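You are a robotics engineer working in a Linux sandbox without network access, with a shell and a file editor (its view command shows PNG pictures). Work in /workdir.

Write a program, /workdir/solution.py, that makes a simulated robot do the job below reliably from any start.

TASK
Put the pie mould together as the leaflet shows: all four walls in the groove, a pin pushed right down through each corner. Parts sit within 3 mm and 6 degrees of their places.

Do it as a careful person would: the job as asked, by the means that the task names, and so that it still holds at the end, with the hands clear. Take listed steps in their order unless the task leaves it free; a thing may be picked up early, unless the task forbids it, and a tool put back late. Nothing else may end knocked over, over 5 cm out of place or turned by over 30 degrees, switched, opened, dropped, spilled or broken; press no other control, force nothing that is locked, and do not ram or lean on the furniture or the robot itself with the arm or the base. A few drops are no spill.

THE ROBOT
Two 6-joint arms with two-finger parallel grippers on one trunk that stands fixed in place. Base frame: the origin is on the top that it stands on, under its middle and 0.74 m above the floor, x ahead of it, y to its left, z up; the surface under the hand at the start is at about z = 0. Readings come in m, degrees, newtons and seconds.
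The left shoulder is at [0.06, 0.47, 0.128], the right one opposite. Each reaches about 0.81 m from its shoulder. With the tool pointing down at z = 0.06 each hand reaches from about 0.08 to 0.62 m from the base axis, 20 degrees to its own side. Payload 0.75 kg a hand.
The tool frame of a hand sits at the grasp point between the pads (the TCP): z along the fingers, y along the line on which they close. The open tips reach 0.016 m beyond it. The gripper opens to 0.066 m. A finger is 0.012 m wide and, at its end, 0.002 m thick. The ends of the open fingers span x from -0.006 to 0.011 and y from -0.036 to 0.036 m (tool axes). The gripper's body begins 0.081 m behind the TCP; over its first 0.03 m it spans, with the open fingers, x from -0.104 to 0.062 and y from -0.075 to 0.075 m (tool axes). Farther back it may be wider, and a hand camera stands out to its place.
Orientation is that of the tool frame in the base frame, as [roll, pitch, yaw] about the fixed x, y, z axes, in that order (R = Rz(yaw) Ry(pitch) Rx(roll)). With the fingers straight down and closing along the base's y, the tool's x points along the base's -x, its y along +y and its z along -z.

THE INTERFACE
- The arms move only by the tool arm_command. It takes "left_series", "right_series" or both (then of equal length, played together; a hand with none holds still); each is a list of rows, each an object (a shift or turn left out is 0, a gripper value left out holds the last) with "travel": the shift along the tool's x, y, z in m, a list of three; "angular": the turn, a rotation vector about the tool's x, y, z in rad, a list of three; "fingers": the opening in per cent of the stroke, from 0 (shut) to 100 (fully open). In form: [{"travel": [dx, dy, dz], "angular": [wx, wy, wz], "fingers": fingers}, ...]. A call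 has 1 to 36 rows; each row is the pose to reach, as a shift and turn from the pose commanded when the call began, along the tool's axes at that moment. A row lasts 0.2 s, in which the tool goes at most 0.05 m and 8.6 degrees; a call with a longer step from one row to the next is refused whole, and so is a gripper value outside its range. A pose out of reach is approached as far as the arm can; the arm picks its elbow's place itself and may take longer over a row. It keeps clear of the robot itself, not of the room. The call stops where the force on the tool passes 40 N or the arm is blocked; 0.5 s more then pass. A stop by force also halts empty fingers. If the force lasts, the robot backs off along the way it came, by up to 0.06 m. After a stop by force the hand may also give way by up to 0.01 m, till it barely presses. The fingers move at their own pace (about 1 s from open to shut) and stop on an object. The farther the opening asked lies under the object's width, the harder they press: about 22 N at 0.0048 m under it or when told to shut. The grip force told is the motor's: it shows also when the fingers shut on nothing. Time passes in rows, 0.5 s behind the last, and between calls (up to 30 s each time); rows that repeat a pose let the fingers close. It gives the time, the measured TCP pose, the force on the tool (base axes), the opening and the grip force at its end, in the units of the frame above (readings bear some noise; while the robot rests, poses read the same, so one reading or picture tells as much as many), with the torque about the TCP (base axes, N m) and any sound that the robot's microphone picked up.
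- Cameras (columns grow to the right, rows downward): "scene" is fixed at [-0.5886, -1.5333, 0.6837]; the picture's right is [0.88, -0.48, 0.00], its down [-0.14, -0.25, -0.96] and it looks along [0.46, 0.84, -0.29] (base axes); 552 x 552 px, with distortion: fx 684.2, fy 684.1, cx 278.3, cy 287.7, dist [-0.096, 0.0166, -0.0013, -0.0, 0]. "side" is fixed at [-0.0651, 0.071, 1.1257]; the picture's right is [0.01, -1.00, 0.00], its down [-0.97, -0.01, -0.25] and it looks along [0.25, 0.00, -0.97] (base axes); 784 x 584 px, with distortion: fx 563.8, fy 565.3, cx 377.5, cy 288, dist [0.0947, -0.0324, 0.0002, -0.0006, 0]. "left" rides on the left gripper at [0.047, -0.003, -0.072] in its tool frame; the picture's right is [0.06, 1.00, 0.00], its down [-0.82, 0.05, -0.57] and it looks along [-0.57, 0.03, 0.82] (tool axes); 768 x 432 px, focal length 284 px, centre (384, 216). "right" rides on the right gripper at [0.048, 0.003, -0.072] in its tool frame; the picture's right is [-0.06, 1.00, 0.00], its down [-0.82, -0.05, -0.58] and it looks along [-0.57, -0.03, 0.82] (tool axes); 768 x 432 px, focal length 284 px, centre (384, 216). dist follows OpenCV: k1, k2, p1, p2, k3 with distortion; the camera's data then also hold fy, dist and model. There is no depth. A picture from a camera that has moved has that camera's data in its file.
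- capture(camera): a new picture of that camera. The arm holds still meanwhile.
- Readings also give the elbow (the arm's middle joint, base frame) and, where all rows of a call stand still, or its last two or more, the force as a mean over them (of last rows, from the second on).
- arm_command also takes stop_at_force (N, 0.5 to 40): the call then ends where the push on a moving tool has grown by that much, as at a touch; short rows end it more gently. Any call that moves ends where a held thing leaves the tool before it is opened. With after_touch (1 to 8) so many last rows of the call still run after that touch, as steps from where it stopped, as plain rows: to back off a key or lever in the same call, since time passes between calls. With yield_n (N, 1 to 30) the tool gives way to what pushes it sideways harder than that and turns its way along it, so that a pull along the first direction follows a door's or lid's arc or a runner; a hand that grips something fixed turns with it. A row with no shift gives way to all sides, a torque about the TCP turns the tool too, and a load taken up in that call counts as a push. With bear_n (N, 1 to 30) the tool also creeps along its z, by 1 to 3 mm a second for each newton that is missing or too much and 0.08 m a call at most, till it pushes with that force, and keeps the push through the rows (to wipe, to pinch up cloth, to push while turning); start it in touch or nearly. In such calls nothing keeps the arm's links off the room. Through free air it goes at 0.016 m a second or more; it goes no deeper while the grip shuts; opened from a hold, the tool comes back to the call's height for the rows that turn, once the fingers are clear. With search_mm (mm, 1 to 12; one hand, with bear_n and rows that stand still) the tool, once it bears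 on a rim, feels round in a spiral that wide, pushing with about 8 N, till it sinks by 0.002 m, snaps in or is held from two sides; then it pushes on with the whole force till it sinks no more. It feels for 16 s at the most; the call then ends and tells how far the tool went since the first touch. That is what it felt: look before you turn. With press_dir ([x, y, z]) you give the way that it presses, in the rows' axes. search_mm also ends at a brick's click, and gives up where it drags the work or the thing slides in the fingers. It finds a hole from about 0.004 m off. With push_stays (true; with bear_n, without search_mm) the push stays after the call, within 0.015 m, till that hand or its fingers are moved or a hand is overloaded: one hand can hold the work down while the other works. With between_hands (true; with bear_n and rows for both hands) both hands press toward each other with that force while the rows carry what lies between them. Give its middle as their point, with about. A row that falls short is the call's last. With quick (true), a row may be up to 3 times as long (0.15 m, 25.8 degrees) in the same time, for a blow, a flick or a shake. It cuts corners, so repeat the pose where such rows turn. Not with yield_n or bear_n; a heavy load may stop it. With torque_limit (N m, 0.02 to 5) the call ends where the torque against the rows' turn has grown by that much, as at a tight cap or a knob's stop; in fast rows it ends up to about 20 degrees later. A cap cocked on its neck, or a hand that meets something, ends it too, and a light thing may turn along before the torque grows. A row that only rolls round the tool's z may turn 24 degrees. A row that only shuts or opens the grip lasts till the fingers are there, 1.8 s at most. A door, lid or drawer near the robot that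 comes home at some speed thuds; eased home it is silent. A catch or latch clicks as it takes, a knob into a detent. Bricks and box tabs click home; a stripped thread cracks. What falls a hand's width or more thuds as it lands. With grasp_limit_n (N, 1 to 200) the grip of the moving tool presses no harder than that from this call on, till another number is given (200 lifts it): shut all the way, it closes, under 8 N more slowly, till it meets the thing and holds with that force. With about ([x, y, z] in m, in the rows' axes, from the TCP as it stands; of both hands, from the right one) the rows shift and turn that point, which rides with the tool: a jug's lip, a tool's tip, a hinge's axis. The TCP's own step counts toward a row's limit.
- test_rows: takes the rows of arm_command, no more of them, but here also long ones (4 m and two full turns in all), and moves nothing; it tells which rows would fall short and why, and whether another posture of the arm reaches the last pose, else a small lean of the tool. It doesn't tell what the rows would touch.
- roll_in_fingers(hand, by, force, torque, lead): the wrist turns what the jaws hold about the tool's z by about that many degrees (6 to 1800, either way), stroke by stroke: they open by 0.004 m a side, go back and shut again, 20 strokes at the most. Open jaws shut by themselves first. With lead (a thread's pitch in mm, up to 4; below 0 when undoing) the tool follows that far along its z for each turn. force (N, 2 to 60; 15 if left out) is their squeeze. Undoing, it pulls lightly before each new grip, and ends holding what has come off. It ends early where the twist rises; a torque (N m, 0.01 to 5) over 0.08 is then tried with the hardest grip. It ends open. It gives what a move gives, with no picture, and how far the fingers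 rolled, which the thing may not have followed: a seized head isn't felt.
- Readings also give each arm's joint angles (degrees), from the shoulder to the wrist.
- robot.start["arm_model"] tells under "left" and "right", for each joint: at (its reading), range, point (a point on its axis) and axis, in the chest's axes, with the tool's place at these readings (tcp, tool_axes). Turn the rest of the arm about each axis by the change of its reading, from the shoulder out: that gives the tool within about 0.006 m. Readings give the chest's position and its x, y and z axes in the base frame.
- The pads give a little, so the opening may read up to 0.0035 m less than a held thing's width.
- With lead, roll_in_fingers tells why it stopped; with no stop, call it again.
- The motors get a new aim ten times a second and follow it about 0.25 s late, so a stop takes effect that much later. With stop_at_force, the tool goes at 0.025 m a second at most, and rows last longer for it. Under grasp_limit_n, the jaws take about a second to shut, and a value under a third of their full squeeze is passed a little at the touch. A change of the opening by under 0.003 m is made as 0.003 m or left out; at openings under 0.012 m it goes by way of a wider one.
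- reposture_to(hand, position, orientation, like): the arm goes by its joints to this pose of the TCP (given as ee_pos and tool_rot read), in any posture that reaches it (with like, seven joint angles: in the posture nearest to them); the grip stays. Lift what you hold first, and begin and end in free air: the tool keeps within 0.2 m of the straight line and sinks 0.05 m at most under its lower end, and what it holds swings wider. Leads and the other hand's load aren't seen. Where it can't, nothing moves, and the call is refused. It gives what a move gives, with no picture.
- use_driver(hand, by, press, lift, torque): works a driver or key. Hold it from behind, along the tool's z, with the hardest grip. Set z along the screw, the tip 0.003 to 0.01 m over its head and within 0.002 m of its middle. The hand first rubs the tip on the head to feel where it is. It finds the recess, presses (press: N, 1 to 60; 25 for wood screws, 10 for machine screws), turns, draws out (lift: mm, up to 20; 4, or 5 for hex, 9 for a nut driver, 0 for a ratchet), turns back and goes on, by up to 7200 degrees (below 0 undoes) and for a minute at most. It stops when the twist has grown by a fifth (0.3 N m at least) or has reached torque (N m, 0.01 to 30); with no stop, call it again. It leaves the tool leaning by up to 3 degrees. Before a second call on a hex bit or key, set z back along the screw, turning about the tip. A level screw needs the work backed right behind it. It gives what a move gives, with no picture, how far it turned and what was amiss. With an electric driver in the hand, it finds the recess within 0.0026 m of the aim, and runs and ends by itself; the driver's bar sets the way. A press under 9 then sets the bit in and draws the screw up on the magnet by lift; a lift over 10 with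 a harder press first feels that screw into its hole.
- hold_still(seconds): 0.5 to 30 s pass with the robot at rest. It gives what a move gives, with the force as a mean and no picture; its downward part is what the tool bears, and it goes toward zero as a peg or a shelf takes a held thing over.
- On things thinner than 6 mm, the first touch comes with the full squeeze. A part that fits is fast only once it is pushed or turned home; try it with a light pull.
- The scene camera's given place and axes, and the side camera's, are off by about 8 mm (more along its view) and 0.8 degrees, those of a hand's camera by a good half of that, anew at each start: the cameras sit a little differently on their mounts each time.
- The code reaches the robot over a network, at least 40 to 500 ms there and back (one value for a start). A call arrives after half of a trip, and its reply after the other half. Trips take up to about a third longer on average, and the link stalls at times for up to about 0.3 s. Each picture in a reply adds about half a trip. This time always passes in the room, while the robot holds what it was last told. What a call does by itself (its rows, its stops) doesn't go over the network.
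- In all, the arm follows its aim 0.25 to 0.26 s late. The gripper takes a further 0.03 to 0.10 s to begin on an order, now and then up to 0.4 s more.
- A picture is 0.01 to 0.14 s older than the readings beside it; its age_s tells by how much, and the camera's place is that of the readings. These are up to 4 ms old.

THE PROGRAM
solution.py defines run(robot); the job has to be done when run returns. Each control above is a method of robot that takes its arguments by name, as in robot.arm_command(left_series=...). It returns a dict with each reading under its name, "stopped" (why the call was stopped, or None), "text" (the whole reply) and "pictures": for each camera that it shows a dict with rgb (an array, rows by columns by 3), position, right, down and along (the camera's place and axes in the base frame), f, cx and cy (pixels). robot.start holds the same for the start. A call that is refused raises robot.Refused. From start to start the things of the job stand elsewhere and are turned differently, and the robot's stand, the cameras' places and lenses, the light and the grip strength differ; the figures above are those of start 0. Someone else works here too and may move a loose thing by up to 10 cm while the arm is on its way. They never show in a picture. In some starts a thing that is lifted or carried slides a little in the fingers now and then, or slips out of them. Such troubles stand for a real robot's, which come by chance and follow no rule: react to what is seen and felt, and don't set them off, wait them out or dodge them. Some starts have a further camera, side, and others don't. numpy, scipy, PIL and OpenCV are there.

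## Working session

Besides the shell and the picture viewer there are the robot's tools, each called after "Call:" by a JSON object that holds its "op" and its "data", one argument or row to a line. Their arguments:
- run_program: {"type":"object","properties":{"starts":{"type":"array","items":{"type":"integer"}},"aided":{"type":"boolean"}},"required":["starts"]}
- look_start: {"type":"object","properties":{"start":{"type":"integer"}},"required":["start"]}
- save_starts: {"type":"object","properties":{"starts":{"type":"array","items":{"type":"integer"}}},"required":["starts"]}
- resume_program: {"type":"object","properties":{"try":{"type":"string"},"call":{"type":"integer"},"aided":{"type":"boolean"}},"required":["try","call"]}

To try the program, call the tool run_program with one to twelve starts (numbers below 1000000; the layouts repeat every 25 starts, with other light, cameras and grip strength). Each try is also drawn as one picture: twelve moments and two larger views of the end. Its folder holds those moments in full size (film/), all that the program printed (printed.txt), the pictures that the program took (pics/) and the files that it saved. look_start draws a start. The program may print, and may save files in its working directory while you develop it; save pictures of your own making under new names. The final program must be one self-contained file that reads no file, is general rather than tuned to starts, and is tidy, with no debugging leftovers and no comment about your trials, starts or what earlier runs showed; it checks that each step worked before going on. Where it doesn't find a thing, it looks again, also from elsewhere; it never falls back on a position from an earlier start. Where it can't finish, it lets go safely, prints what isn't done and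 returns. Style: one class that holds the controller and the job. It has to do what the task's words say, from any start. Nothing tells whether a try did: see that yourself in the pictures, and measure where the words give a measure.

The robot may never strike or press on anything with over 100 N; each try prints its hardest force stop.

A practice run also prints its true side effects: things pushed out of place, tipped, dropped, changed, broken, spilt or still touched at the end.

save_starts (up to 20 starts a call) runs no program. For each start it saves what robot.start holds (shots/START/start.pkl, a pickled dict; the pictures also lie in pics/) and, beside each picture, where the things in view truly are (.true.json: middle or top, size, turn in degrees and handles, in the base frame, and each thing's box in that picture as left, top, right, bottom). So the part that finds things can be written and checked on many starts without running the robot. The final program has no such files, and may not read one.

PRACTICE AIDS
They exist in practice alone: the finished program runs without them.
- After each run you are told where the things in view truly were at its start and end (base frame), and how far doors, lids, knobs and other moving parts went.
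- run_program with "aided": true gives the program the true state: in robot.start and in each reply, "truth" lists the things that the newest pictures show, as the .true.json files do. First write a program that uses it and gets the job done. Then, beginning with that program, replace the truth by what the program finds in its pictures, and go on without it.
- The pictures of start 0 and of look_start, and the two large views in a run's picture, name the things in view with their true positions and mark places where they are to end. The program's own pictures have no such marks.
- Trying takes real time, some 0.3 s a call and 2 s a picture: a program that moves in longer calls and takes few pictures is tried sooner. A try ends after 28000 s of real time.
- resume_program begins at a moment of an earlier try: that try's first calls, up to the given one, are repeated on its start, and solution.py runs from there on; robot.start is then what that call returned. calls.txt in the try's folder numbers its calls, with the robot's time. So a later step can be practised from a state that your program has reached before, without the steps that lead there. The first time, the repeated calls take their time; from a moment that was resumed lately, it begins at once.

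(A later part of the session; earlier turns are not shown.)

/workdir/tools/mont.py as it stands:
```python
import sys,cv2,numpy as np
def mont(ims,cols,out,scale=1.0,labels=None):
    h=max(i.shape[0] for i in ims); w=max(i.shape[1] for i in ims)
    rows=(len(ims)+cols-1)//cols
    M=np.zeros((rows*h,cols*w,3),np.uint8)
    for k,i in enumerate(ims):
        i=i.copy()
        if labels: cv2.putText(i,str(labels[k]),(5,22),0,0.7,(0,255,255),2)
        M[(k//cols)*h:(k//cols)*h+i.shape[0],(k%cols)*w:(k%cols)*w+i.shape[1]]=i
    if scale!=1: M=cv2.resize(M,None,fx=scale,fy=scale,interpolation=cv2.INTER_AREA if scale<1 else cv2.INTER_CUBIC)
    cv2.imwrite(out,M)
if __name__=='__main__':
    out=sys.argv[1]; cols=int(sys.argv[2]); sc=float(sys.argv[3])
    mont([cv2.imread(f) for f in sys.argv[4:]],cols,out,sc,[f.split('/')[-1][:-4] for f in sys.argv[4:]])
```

View /workdir/view/m.png

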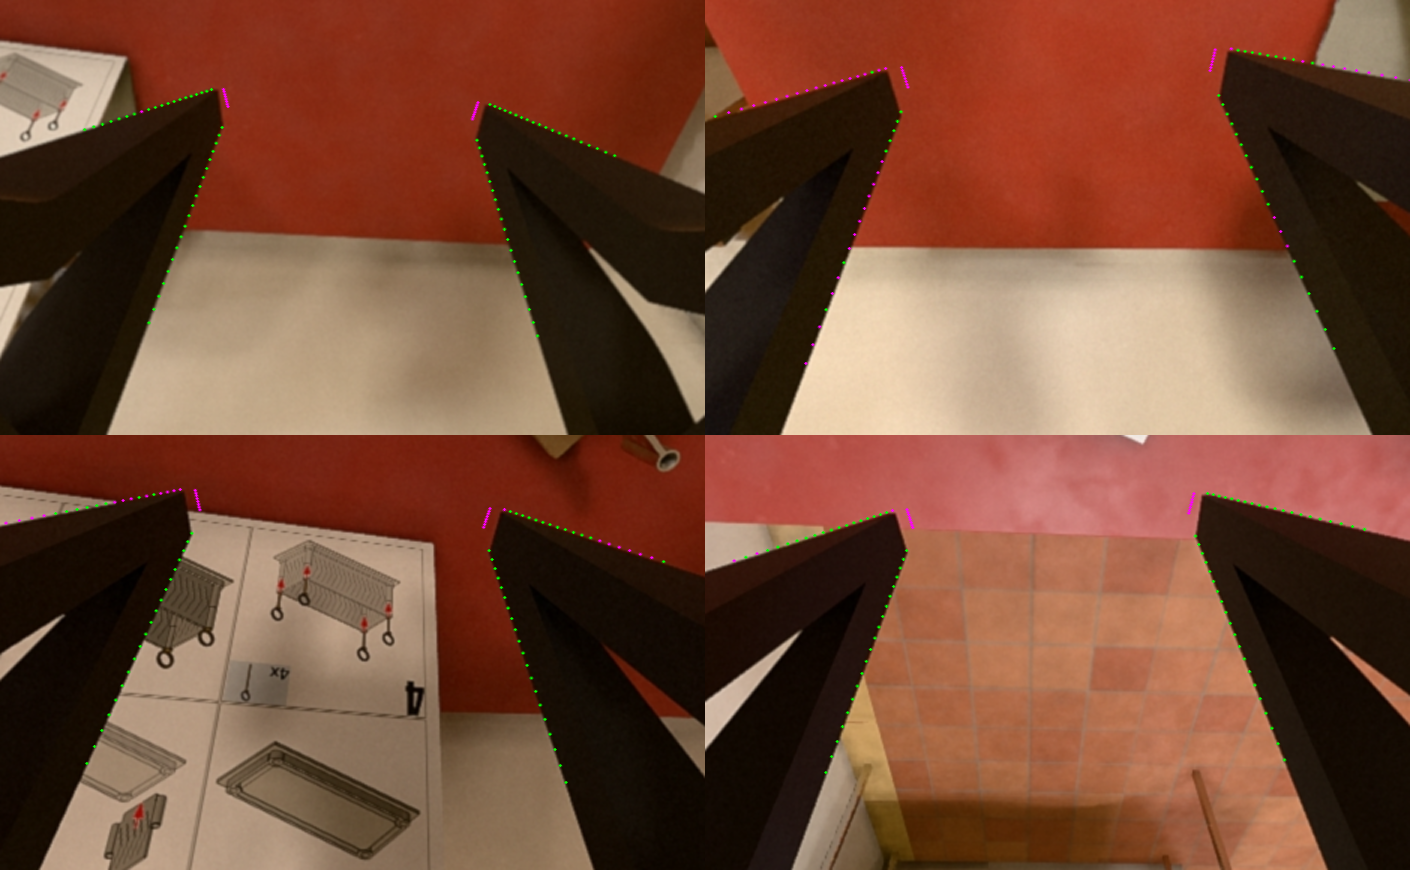

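```bash
cd /workdir; ls -la . src tools runs; cat src/a_geom.py src/b_shapes.py
```

```text
.:
total 44
drwxr-xr-x  9 agent agent 4096 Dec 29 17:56 .
drwxr-xr-x 22 root  root  4096 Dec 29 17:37 ..
drwxr-xr-x  2 agent agent 4096 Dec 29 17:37 pics
drwxr-xr-x  5 agent agent 4096 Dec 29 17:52 runs
drwxr-xr-x 42 agent agent 4096 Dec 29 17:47 shots
-rw-r--r--  1 agent agent 1583 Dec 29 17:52 solution.py
drwxr-xr-x  2 agent agent 4096 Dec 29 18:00 src
drwxr-xr-x  3 agent agent 4096 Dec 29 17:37 start0
drwxr-xr-x  3 agent agent 4096 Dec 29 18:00 tools
drwxr-xr-x  2 agent agent 4096 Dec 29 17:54 view

runs:
total 20
drwxr-xr-x 5 agent agent 4096 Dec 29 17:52 .
drwxr-xr-x 9 agent agent 4096 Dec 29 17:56 ..
drwxr-xr-x 3 agent agent 4096 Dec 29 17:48 003_start1
drwxr-xr-x 4 agent agent 4096 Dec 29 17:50 004_start0
drwxr-xr-x 4 agent agent 4096 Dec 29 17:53 005_start0

src:
total 32
drwxr-xr-x 2 agent agent  4096 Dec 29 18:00 .
drwxr-xr-x 9 agent agent  4096 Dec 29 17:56 ..
-rw-r--r-- 1 agent agent  1242 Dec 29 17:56 a_geom.py
-rw-r--r-- 1 agent agent  6366 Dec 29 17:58 b_shapes.py
-rw-r--r-- 1 agent agent 10584 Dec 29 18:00 c_vision.py

tools:
total 60
drwxr-xr-x 3 agent agent 4096 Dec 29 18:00 .
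drwxr-xr-x 9 agent agent 4096 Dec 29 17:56 ..
drwxr-xr-x 2 agent agent 4096 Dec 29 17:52 __pycache__
-rw-r--r-- 1 agent agent  401 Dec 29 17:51 crop.py
-rw-r--r-- 1 agent agent 1459 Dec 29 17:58 dv.py
-rw-r--r-- 1 agent agent 1332 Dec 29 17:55 lay.py
-rw-r--r-- 1 agent agent 1352 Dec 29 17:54 m1.py
-rw-r--r-- 1 agent agent  607 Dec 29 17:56 m2.py
-rw-r--r-- 1 agent agent 2656 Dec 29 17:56 m3.py
-rw-r--r-- 1 agent agent 3781 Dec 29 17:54 meas.py
-rw-r--r-- 1 agent agent  760 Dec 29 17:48 mont.py
-rw-r--r-- 1 agent agent 1179 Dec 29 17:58 t1.py
-rw-r--r-- 1 agent agent 2686 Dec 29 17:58 t2.py
-rw-r--r-- 1 agent agent 2629 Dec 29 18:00 t3.py
-rw-r--r-- 1 agent agent 2384 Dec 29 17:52 xlib.py
import math
from types import SimpleNamespace

import cv2
import numpy as np
from scipy.spatial.transform import Rotation

MM = 0.001
DEG = math.pi / 180
X, Y, Z = np.eye(3)
inv = np.linalg.inv
norm = np.linalg.norm


# ---------------------------------------------------------------- rigid motions

def turn(vector):
    return cv2.Rodrigues(np.asarray(vector, float))[0]


def turn_vector(rotation):
    return Rotation.from_matrix(rotation).as_rotvec()


def frame(position=(0, 0, 0), rotation=np.eye(3)):
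    pose = np.eye(4)
    pose[:3, :3], pose[:3, 3] = rotation, position
    return pose


def level(x, y, z=0.0, yaw=0.0):
    return frame((x, y, z), turn(Z * yaw))


def motion(six):
    return frame(six[:3], turn(six[3:]))


def six_of(pose):
    return np.r_[pose[:3, 3], turn_vector(pose[:3, :3])]


def carry(pose, points):
    return np.asarray(points) @ pose[:3, :3].T + pose[:3, 3]


def yaw_of(pose):
    return math.atan2(pose[1, 0], pose[0, 0])


def wrap(angle, period=2 * math.pi):
    return (angle + period / 2) % period - period / 2


def spread(shift, angle):
    """Standard deviations of a motion, from millimetres and degrees."""
    return np.r_[np.broadcast_to(shift, 3) * MM, np.broadcast_to(angle, 3) * DEG]


# ---------------------------------------------------------------- the parts, in millimetres

CORNER_X, CORNER_Y = 92.0, 37.0
GROOVE_FLOOR, BASE_TOP = 4.0, 14.0
WALL_HEIGHT, KNUCKLE_JOINT, KNUCKLE_RADIUS, MOUTH_RADIUS = 80.0, 45.0, 5.5, 4.25
RACK_TOP, RACK_SLOT = 12.0, 30.0
BLOCK_TOP, BLOCK_FLOOR, BLOCK_HOLES = 36.0, 6.0, (-67.5, -22.5, 22.5, 67.5)
PIN_SHAFT, PIN_EYE, EYE_RADIUS = 78.0, 92.0, 12.0

# What an edge looks like from its inner side: less red than the table, lighter, darker, yellower, or just different.
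SOLID, LIGHT, DARK, BRASS, ANY = range(5)
CHANNELS = np.array([(-0.6, 1.3, 0), (0, 0.5, 0.5), (0, -0.5, -0.5), (0.3, 0.6, -1.2)], np.float32)


def edge(start, end, inward, kind, weight=1.0, step=3.0):
    """Samples of a straight edge, as rows of point, tangent, inward direction, kind and weight."""
    start, end = np.array(start, float), np.array(end, float)
    count = max(1, round(norm(end - start) / step))
    points = start + np.outer((np.arange(count) + 0.5) / count, end - start)
    rest = np.r_[(end - start) / norm(end - start), inward, kind, weight]
    return np.c_[points * MM, np.tile(rest, (count, 1))]


def circle(centre, radius, kind, weight=1.0, count=14):
    angle = np.arange(count) * 2 * math.pi / count
    out = np.c_[np.cos(angle), np.sin(angle), 0 * angle]
    return np.c_[(centre + radius * out) * MM, np.cross(Z, out), -out, np.tile((kind, weight), (count, 1))]


def oblong(half_x, half_y, z, kind, weight=1.0, gap=0.0, centre=(0, 0), step=3.0):
    """The four edges of a level rectangle, stopping short of the corners by gap."""
    mid = np.r_[centre, z]
    return np.vstack([edge(mid + s * a * u - (b - gap) * v, mid + s * a * u + (b - gap) * v, -s * u, kind, weight, step)
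                      for a, b, u, v in ((half_x, half_y, X, Y), (half_y, half_x, Y, X)) for s in (1, -1)])


def shape(edges=(), boxes=(), blocks=(), rods=(), eye=False):
    """Fixed edges; boxes that hide what lies behind them; blocks, rods and a pin's eye, which show their outline."""
    return SimpleNamespace(edges=np.vstack([np.zeros((0, 11)), *edges]), blocks=blocks, rods=rods, eye=eye,
                           boxes=np.array([*boxes, *blocks], float).reshape(-1, 2, 3) * MM)


def base_shape():
    x, y, z = CORNER_X, CORNER_Y, BASE_TOP
    edges = [oblong(106, 51, GROOVE_FLOOR, SOLID), oblong(x - 3.9, y - 3.9, z, ANY, 0.6, 6),
             oblong(x + 8.2, y + 8.2, z, ANY, 0.3, 14, step=4)]
    for sx in (1, -1):
        for sy in (1, -1):
            edges.append(circle((sx * x, sy * y, z), MOUTH_RADIUS, DARK))
    return shape(edges, [((-x - 8, -y - 8, 0), (x + 8, y + 8, z - 0.3))])


def wall_shape(half, low, high):
    """A wall standing on the middle of its lower edge, with a knuckle from low to high at each end."""
    end, top = half - 6.5, WALL_HEIGHT
    edges, rods, boxes = [], [], [((-end, -1.3, 0.3), (end, 1.3, top - 0.3))]
    for s in (1, -1):
        edges += [edge((-end, s * 1.5, top), (end, s * 1.5, top), -s * Y, LIGHT),
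                  circle((s * half, 0, high), KNUCKLE_RADIUS, LIGHT),
                  circle((s * half, 0, high), MOUTH_RADIUS, DARK, 0.7, 10)]
        if high < top:
            edges.append(edge((s * end, -1.5, top), (s * end, 1.5, top), -s * X, LIGHT, 1.5, 1.5))
        bare = (high + 3, top) if high < top else (11, low - 3)
        edges.append(edge((s * end, 0, bare[0]), (s * end, 0, bare[1]), -s * X, ANY, 0.15))
        rods.append((s * half, low, high, KNUCKLE_RADIUS, ANY, 0.3))
        boxes.append(((s * half - 4.2, -4.2, low), (s * half + 4.2, 4.2, high - 0.3)))
    edges.append(edge((2 - end, 0, 0), (end - 2, 0, 0), Z, ANY, 0.3))
    return shape(edges, boxes, rods=rods)


def rack_shape(half, rail):
    rails = [((-rail, y + a, RACK_TOP), (rail, y + b, 28.5)) for y in (RACK_SLOT, -RACK_SLOT) for a, b in ((-9, -2), (2, 9))]
    return shape(boxes=rails, blocks=[((-half, -60, 0), (half, 60, RACK_TOP))])


def block_shape():
    holes = [oblong(3.2, 3.2, BLOCK_TOP, DARK, 0.6, 0.6, (x, 0), 2.5) for x in BLOCK_HOLES]
    return shape(holes, blocks=[((-90, -30, 0), (90, 30, BLOCK_TOP))])


def pin_shape():
    """A pin standing on its point, its eye in the x-z plane."""
    boxes = [((-1.5, -1.5, 3), (1.5, 1.5, PIN_SHAFT)), ((-3.7, -3.7, PIN_SHAFT + 0.3), (3.7, 3.7, PIN_SHAFT + 2.5)),
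             ((-11, -1.2, PIN_EYE - 4), (-9, 1.2, PIN_EYE + 4)), ((9, -1.2, PIN_EYE - 4), (11, 1.2, PIN_EYE + 4))]
    return shape([circle((0, 0, PIN_SHAFT + 1.5), 5.0, BRASS, 0.6, 12)], boxes,
                 rods=[(0, 5, PIN_SHAFT, 2.0, BRASS, 1.0)], eye=True)


SHAPES = {'base': base_shape(), 'narrow rack': rack_shape(43, 28.3), 'wide rack': rack_shape(95, 80),
          'pin block': block_shape(), 'short wall': wall_shape(CORNER_Y, 10.5, KNUCKLE_JOINT),
          'long wall': wall_shape(CORNER_X, KNUCKLE_JOINT + 0.5, WALL_HEIGHT), 'pin': pin_shape()}


def outline(model, eye):
    """All edge samples of a shape for a camera at eye, given in the shape's frame."""
    rows, eye = [model.edges], eye / MM
    for corners in np.array(model.blocks, float).reshape(-1, 2, 3):
        facing = np.array([eye < corners[0], eye > corners[1]])
        for axis in range(3):
            a, b = (axis + 1) % 3, (axis + 2) % 3
            for i in (0, 1):
                for j in (0, 1):
                    if facing[i, a] != facing[j, b]:
                        ends = corners.copy()
                        ends[:, a], ends[:, b] = corners[i, a], corners[j, b]
                        rows.append(edge(*ends, corners.mean(0) - ends.mean(0), SOLID))
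    for x, low, high, radius, kind, weight in model.rods:
        toward = (eye - x * X) * (1, 1, 0)
        side = np.cross(Z, toward) / max(norm(toward), 1e-6)
        for s in (1, -1):
            foot = x * X + s * radius * side
            rows.append(edge(foot + low * Z, foot + high * Z, -s * side, kind, weight))
    if model.eye:
        angle = np.radians(np.arange(-55, 236, 12))
        out = np.c_[np.cos(angle), 0 * angle, np.sin(angle)]
        core, tangent = PIN_EYE * Z + (EYE_RADIUS - 2) * out, np.cross(Y, out)
        side = np.cross(tangent, eye - core)
        side /= norm(side, axis=1)[:, None]
        for s in (1, -1):
            rows.append(np.c_[(core + 2 * s * side) * MM, tangent, -s * side, np.tile((BRASS, 0.7), (len(core), 1))])
    return np.vstack(rows)
```

```bash
cd /workdir; cat src/c_vision.py; cat tools/xlib.py tools/dv.py tools/lay.py; cat solution.py
```

```text
# ---------------------------------------------------------------- fitting shapes to pictures

def make_view(picture):
    """A picture made ready for measuring: undistorted, with the dark arms and fingers masked."""
    rgb, f = np.ascontiguousarray(picture['rgb'][..., :3], np.uint8), picture['f']
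    focal, centre = np.array([f, picture.get('fy', f)]), np.array([picture['cx'], picture['cy']]) - 0.5
    if picture.get('dist') is not None:
        matrix = np.array([[focal[0], 0, centre[0]], [0, focal[1], centre[1]], [0, 0, 1]])
        rgb = cv2.undistort(rgb, matrix, np.array(picture['dist'], float))
    image = cv2.GaussianBlur(rgb.astype(np.float32), (0, 0), 0.6)
    peak = image.max(2)
    dark = (peak < 0.33 * np.percentile(peak, 80)).astype(np.uint8)
    dark = cv2.morphologyEx(dark, cv2.MORPH_OPEN, np.ones((9, 9), np.uint8)) | (
        dark & cv2.dilate(cv2.erode(dark, np.ones((9, 9), np.uint8)), np.ones((31, 31), np.uint8)))
    axes = Rotation.from_matrix(np.array([picture['right'], picture['down'], picture['along']], float).T).as_matrix()
    return SimpleNamespace(image=image, focal=focal, centre=centre, pose=frame(picture['position'], axes), maps=None,
                           dark=dark, blocked=cv2.dilate(dark, np.ones((5, 5), np.uint8)))


def pixels(view, points):
    return points[..., :2] / np.maximum(points[..., 2:], 1e-3) * view.focal + view.centre


def rays(view, uv):
    uv = np.asarray(uv, float)
    return np.concatenate([(uv - view.centre) / view.focal, np.ones(uv.shape[:-1] + (1,))], -1)


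def sample(image, uv):
    uv = uv.astype(np.float32)
    return cv2.remap(image, uv[..., 0], uv[..., 1], cv2.INTER_LINEAR, borderMode=cv2.BORDER_REPLICATE)


def in_sight(view, uv, margin=3):
    height, width = view.blocked.shape
    inside = ((uv > margin) & (uv < (width - 1 - margin, height - 1 - margin))).all(-1)
    at = np.clip(np.rint(uv), 0, (width - 1, height - 1)).astype(int)
    return inside & (view.blocked[at[..., 1], at[..., 0]] == 0)


def hidden(points, scene):
    """Which points (camera frame) lie behind a box of the scene, a list of (name, pose in the camera frame)."""
    result = np.zeros(len(points), bool)
    for name, pose in scene:
        boxes, back = SHAPES[name].boxes, inv(pose)
        way = points @ back[:3, :3].T + 1e-12
        reach = (boxes[None] - back[:3, 3]) / way[:, None, None]
        enter, leave = reach.min(2).max(2), reach.max(2).min(2)
        result |= ((enter < leave) & (leave > 0) & (enter < 1 - 0.7 * MM / norm(points, axis=1)[:, None])).any(1)
    return result


def samples_of(view, scene, index):
    """The edge samples of one member of a scene that nothing in the scene hides."""
    name, pose = scene[index]
    rows = outline(SHAPES[name], inv(pose)[:3, 3])
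    points = carry(pose, rows[:, :3])
    keep = (points[:, 2] > 0.02) & ~hidden(points, scene)
    rows, points = rows[keep], points[keep]
    uv = pixels(view, points)
    along = (pixels(view, points + 1e-4 * rows[:, 3:6] @ pose[:3, :3].T) - uv) * 10
    length = norm(along, axis=1) + 1e-9
    normal = along[:, ::-1] * (1, -1) / length[:, None]
    inward = pixels(view, points + 1e-5 * rows[:, 6:9] @ pose[:3, :3].T) - uv
    normal *= np.where((normal * inward).sum(1) < 0, -1, 1)[:, None]
    return SimpleNamespace(local=rows[:, :3], uv=uv, normal=normal, kind=rows[:, 9].astype(int),
                           weight=rows[:, 10] * np.clip(length, 0.1, 1.0))


def contrast(step, kind):
    """How much a colour step across an edge (samples, places, 3) looks like that kind of edge."""
    signed = np.einsum('npc,nc->np', step, CHANNELS[np.minimum(kind, BRASS)])
    return np.where((kind == ANY)[:, None], norm(step, axis=2) * 0.6, signed)


def find_edges(view, found, reach):
    """For each sample the offset along its normal to the likeliest edge, and that edge's clearness from 0 to 1."""
    if not len(found.uv):
        return np.zeros(0), np.zeros(0)
    places = np.arange(-reach - 1.5, reach + 1.51, 0.5)
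    line = found.uv[:, None] + places[None, :, None] * found.normal[:, None]
    along = found.normal[:, None, ::-1] * (1, -1)
    profile = (sample(view.image, line - along) + sample(view.image, line) + sample(view.image, line + along)) / 3
    response, places = contrast(profile[:, 2:] - profile[:, :-2], found.kind), places[1:-1]
    before, middle, after = response[:, :-2], response[:, 1:-1], response[:, 2:]
    clear = np.where((middle >= before) & (middle > after) & in_sight(view, line[:, 2:-2]),
                     np.clip((middle - 2) / (np.abs(middle) + 6), 0, 1), 0)
    best = (clear * np.exp(-(places[1:-1] / reach) ** 2)).argmax(1)
    a, b, c = (values[np.arange(len(best)), best] for values in (before, middle, after))
    offset = places[1:-1][best] + 0.5 * np.clip(0.5 * (a - c) / np.minimum(a - 2 * b + c, -1e-6), -0.5, 0.5)
    return offset, clear[np.arange(len(best)), best]


def edge_maps(view):
    """Half-size maps of how near each kind of edge lies, for 12 directions and three degrees of blur."""
    if view.maps is None:
        free = (1 - view.blocked).astype(np.float32)
        slopes = [[cv2.Sobel(view.image @ channel, -1, dx, 1 - dx, scale=1 / 8) * free for dx in (1, 0)]
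                  for channel in CHANNELS]
        maps = np.array([[cv2.dilate(gx * math.cos(a) + gy * math.sin(a), np.ones((2, 2), np.uint8), anchor=(0, 0))[::2, ::2]
                          for a in np.arange(12) * math.pi / 6] for gx, gy in slopes])
        maps = np.clip((maps - 2) / (np.abs(maps) + 8), 0, 1)
        either = maps[:BRASS].max(0)
        maps = np.array([*maps, np.maximum(either, np.roll(either, 6, 0))])
        maps = (maps * 255).astype(np.uint8).reshape(60, *maps.shape[2:])
        view.maps = [np.array([np.maximum(cv2.blur(cv2.dilate(m, np.ones((size, size), np.uint8)), (size, size)),
                                          view.blocked[::2, ::2] * 70) for m in maps]) for size in (5, 3, 1)]
    return view.maps


def gather(views, scenes, x, used):
    """The edge samples for parameters x, each with the derivative of its pixel by the parameters."""
    here, nudged = scenes(x), [scenes(x + step) for step in np.eye(len(x)) * 1e-5]
    result = []
    for v, view in enumerate(views):
        for index in range(len(here[v])):
            if used is None or index in used[v]:
                found = samples_of(view, here[v], index)
                found.view, found.key = view, (v, index)
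                found.slope = np.stack([pixels(view, carry(other[v][index][1], found.local)) - found.uv
                                        for other in nudged], 2) / 1e-5
                result.append(found)
    return result


def rough_guesses(views, scenes, sigma, used, count):
    """The best few distinct parameter sets from a random search over the prior."""
    random = np.random.default_rng(0)
    parts = gather(views, scenes, np.zeros(len(sigma)), used)
    share = min(1.0, 260 / max(1, sum(len(part.uv) for part in parts)))
    picks = [(random.random(len(part.uv)) < share) & (np.abs(part.uv - part.view.centre) < part.view.centre + 30).all(1)
             for part in parts]
    if not any(pick.any() for pick in picks):
        return []
    slope = np.vstack([part.slope[pick].reshape(-1, len(sigma)) for part, pick in zip(parts, picks)]) * sigma
    power, modes = np.linalg.eigh(slope.T @ slope / len(slope))
    swarm = random.normal(size=(5000, len(sigma)))
    swarm[0] = 0
    for blur, jitter in ((0, 4.0), (0, 2.5), (1, 1.5), (1, 1.0), (2, 0.0)):
        score = -0.7 * (swarm ** 2).sum(1)
        for part, pick in zip(parts, picks):
            maps = edge_maps(part.view)[blur]
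            uv = part.uv[pick] + np.tensordot(swarm * sigma, part.slope[pick], (1, 2))
            limit = np.array(maps.shape[:0:-1]) - 1
            at = np.clip(np.rint(uv / 2 - 0.25), 0, limit).astype(np.int32)
            layer = part.kind[pick] * 12 + np.rint(np.arctan2(*part.normal[pick].T[::-1]) * 6 / math.pi).astype(int) % 12
            inside = ((at > 0) & (at < limit)).all(2)
            score += np.where(inside, maps[layer, at[..., 1], at[..., 0]], 70) @ part.weight[pick] / 255
        swarm = swarm[np.argsort(-score)[:80]]
        if jitter:
            step = np.minimum(jitter / np.sqrt(np.maximum(power, 1e-9)), 0.5)
            swarm = np.r_[swarm, np.repeat(swarm, 20, 0) + (random.normal(size=(1600, len(sigma))) * step) @ modes.T * 0.7]
    chosen = []
    for guess in swarm:
        if len(chosen) < count and all(np.sqrt(np.mean((slope @ (guess - other)) ** 2)) > 1.5 for other in chosen):
            chosen.append(guess)
    return [guess * sigma for guess in chosen]


def polish(views, scenes, sigma, used, x, reaches):
    """Robust least squares on the distances between sampled and seen edges."""
    for reach in reaches:
        parts, rows, offsets, weights = gather(views, scenes, x, used), [], [], []
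        for part in parts:
            part.offset, part.clear = find_edges(part.view, part, reach)
            rows.append(np.einsum('nkp,nk->np', part.slope, part.normal))
            offsets.append(part.offset)
            weights.append(part.clear * part.weight)
        rows, offsets, weights, step = np.vstack(rows), np.concatenate(offsets), np.concatenate(weights), 0 * x
        for _ in range(6):
            trust = weights / (1 + ((offsets - rows @ step) / (0.3 * reach)) ** 2) * 3 / reach
            firmness = rows.T @ (rows * trust[:, None]) + np.diag(sigma ** -2.0)
            step = np.linalg.solve(firmness, rows.T @ (trust * offsets) - x / sigma ** 2)
        x = x + step
    seen, match = {}, {}
    for part in parts:
        visible = part.weight * in_sight(part.view, part.uv)
        miss = part.offset - np.einsum('nkp,nk->np', part.slope, part.normal) @ step
        seen[part.key] = visible.sum()
        match[part.key] = (visible * part.clear * np.exp(-(miss / 1.1) ** 2)).sum() / max(visible.sum(), 1e-6)
    score = sum((match[key] - 0.25) * seen[key] for key in seen) - 1.5 * ((x / sigma) ** 2).sum()
    return SimpleNamespace(x=x, cover=inv(firmness), seen=seen, match=match, score=score)


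def fit(views, scenes, sigma, used=None, guesses=3):
    """The parameters, about zero with deviations sigma, for which scenes(x) best matches the views."""
    starts = [np.zeros(len(sigma))] + (rough_guesses(views, scenes, sigma, used, guesses) if guesses else [])
    best = max((polish(views, scenes, sigma, used, x, (4, 3, 2)) for x in starts), key=lambda result: result.score)
    return polish(views, scenes, sigma, used, best.x, (2, 1.5, 1.5))
import numpy as np, pickle, time, os
from scipy.spatial.transform import Rotation as Ro
def T(R=None,p=None):
    M=np.eye(4)
    if R is not None: M[:3,:3]=R
    if p is not None: M[:3,3]=p
    return M
def down(yaw,tilt=0):
    # yaw: direction (deg) in which the camera looks (tool -x); tilt>0 leans the fingers forward
    return Ro.from_euler('z',yaw,degrees=True).as_matrix()@Ro.from_euler('y',-tilt,degrees=True).as_matrix()@np.diag([-1.,1,-1])
class X:
    def __init__(s,robot):
        s.r=robot; s.last=robot.start; s.log=[]; s.n=0
    def pose(s,h):
        return T(Ro.from_euler('xyz',s.last[h+'_tool_rot'],degrees=True).as_matrix(),s.last[h+'_ee_pos'])
    def call(s,name,**k):
        t=time.time()
        r=getattr(s.r,name)(**k)
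        if 'left_ee_pos' in r: s.last=r
        s.log.append((name,k,r)); return r
    def rel(s,h,dp,dr=(0,0,0),fingers=None,step=0.03,hold=0,**k):
        P=s.pose(h); d=P[:3,:3].T@np.array(dp,float); w=P[:3,:3].T@np.array(dr,float)
        n=int(max(1,np.ceil(np.linalg.norm(d)/step),np.ceil(np.linalg.norm(w)/0.12)))
        rows=[dict(travel=list(map(float,d*i/n)),angular=list(map(float,w*i/n))) for i in range(1,n+1)]
        rows+= [dict(rows[-1]) for _ in range(hold)]
        if fingers is not None:
            for r in rows: r['fingers']=fingers
        return s.call('arm_command',**{h+'_series':rows},**k)
    def go(s,h,p,R,fingers=None,it=1,**k):
        for i in range(it):
            P=s.pose(h)
            r=s.rel(h,np.array(p)-P[:3,3],Ro.from_matrix(R@P[:3,:3].T).as_rotvec(),fingers,**k)
        P=s.pose(h)
        print('go',h,np.round(p,3),'err',np.round((P[:3,3]-p)*1000,1),np.round(np.degrees(Ro.from_matrix(P[:3,:3]@R.T).as_rotvec()),1),r['stopped'],r[h+'_force'],r['clock'],r[h+'_joint angles'])
        return r
    def cap(s,c):
        return s.call('capture',camera=c)
    def save(s,f='log.pkl'):
        pickle.dump((s.r.start,s.log),open(f,'wb'))
    def look(s,h,target,yaw,tilt,dist,up=0.,it=1,cap=True,fingers=None):
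        # camera at dist from target, which lies `up` degrees above the picture's middle
        R=down(yaw,tilt); a=np.radians(35+tilt-up)
        d=np.array([np.sin(a)*np.cos(np.radians(yaw)),np.sin(a)*np.sin(np.radians(yaw)),-np.cos(a)])
        p=np.array(target)-d*dist-R@np.array([0.047,0,-0.072])
        s.go(h,p,R,it=it,fingers=fingers)
        if cap: return s.cap(h)
import sys,json,pickle,time,glob,os
sys.path.insert(0,'/workdir/tools')
from mont import mont
for _f in ('a_geom','b_shapes','c_vision'): exec(compile(open(f'/workdir/src/{_f}.py').read(),_f,'exec'))
np.set_printoptions(precision=2,suppress=True,linewidth=200)
def pic(f):
    j=json.load(open(f[:-4]+'.json')); j['rgb']=cv2.imread(f)[...,::-1]; return j
def overlay(view,scene,sc=2,box=None,label=None):
    im=np.clip(view.image,0,255).astype('u1')[...,::-1].copy()
    im[view.blocked>0]=(im[view.blocked>0]*.7+(50,0,0)).astype('u1')
    x0,y0,x1,y1=box or (0,0,im.shape[1],im.shape[0])
    im=cv2.resize(im[y0:y1,x0:x1],None,fx=sc,fy=sc,interpolation=cv2.INTER_CUBIC)
    for i in range(len(scene)):
        s=samples_of(view,scene,i); o,c=find_edges(view,s,1.5)
        for u,oo,cc,v in zip(s.uv,o,c,in_sight(view,s.uv)):
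            if v:
                u=(u-(x0,y0)+.5)*sc-.5
                cv2.circle(im,(int(u[0]*8),int(u[1]*8)),7,(0,255,0) if cc>.25 and abs(oo)<1 else (255,0,255),-1,cv2.LINE_AA,3)
    if label: cv2.putText(im,str(label),(4,16),0,.5,(0,255,255),1)
    return im
def mm(six): return np.r_[six[:3]*1000,six[3:]/DEG].round(2)
def station(name):
    if name=='base': return [('base',frame())]
    if name=='pin block': return [(name,frame())]+[('pin',level(x*MM,0,BLOCK_FLOOR*MM)) for x in BLOCK_HOLES]
    return [(name,frame())]+[('short wall' if name[0]=='n' else 'long wall',level(0,s*RACK_SLOT*MM,RACK_TOP*MM)) for s in (1,-1)]
import json,glob,numpy as np
def things(i):
    out={}
    for c in ('side','scene','left','right'):
        for j in (i,i+25):
            try: t=json.load(open(f'/workdir/shots/{j}/pics/000_{c}.true.json'))['things']
            except Exception: continue
            d={}
            for x in t: d.setdefault(x['name'],[]).append(x)
            for k,v in d.items():
                if len(v)>len(out.get(k,[])): out[k]=v
    return out
if __name__=='__main__':
  S={'L':np.array([.06,.47]),'R':np.array([.06,-.47])}
  for i in range(25):
    t=things(i); b=t['mould base'][0]; a=np.radians(b['yaw']); R=np.array([[np.cos(a),-np.sin(a)],[np.sin(a),np.cos(a)]]); c=np.array(b['centre'][:2])
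    s=f"{i:2d} base {c} {b['yaw']:5.0f} "
    for n,pl in (('short mould wall',[(92,0),(-92,0)]),('long mould wall',[(0,37),(0,-37)]),('corner pin',[(92,37),(92,-37),(-92,37),(-92,-37)])):
        p=np.array([x['centre'][:2] for x in t[n]]); h='L' if p[:,1].mean()>0 else 'R'; o='R' if h=='L' else 'L'
        d=np.linalg.norm(p-S[h],axis=1); d2=np.linalg.norm(p-S[o],axis=1)
        q=c+np.array(pl)@R.T/1000; e=np.linalg.norm(q-S[h],axis=1)
        s+=f"| {n[:5]} {h} pick {d.min():.2f}-{d.max():.2f} (o {d2.min():.2f}) put {e.min():.2f}-{e.max():.2f} "
    print(s, t.get('leaflet',[{'centre':0}])[0]['centre'])
  print(t['pin block'])
import sys; sys.path.insert(0,'/workdir/tools')
from xlib import *
def run(robot):
    x=X(robot)
    # short wall at .26,-.29 normal 29deg ; 
    x.go('right',[0.25,-0.32,0.2],down(29))
    for yaw,tilt,d,up in [(29,20,.17,15),(29,40,.16,15),(45,45,.16,15),(70,35,.17,15),(119,35,.2,15),(100,0,.16,15)]:
        x.look('right',[0.26,-0.29,0.05],yaw,tilt,d,up)
        x.rel('right',[0,0,0.03])
    x.go('right',[0.2,-0.25,0.22],down(120))
    x.go('right',[0.15,-0.2,0.2],down(175))
    for yaw,tilt,d,up in [(175,20,.16,10),(175,45,.15,10),(150,45,.15,10),(130,30,.15,10)]:
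        x.look('right',[0.033,-0.167,0.07],yaw,tilt,d,up)
    x.go('right',[0.15,-0.2,0.2],down(120))
    for yaw,tilt,d,up in [(90,-10,.15,20),(90,20,.125,20),(90,35,.125,20),(130,25,.125,20),(110,0,.115,15),(110,-20,.115,15)]:
        x.look('right',[0.16,-0.07,0.012],yaw,tilt,d,up)
    x.go('right',[0.2,-0.15,0.2],down(90))
    for yaw,tilt,d,up in [(90,-10,.25,20),(100,10,.25,20),(130,-10,.22,20)]:
        x.look('right',[0.16,0.02,0.012],yaw,tilt,d,up)
    x.go('right',[0.2,-0.15,0.2],down(90))
    x.go('left',[0.3,0.3,0.2],down(-90))
    x.go('left',[0.3,0.3,0.2],down(-171))
    for yaw,tilt,d,up in [(-171,10,.2,15),(-171,30,.17,15),(-171,45,.16,15),(-140,30,.2,15)]:
        x.look('left',[0.191,0.285,0.05],yaw,tilt,d,up)
    x.go('left',[0.2,0.2,0.22],down(-90))
    x.go('left',[0.2,0.05,0.13],down(-90),fingers=0,hold=5); x.cap('left')
    x.look('right',[0.2,0.05,0.13],90,45,0.2,15)
    x.go('left',[0.2,0.05,0.13],down(0),fingers=50,hold=5); x.cap('left'); x.cap('right')
    x.save()
```

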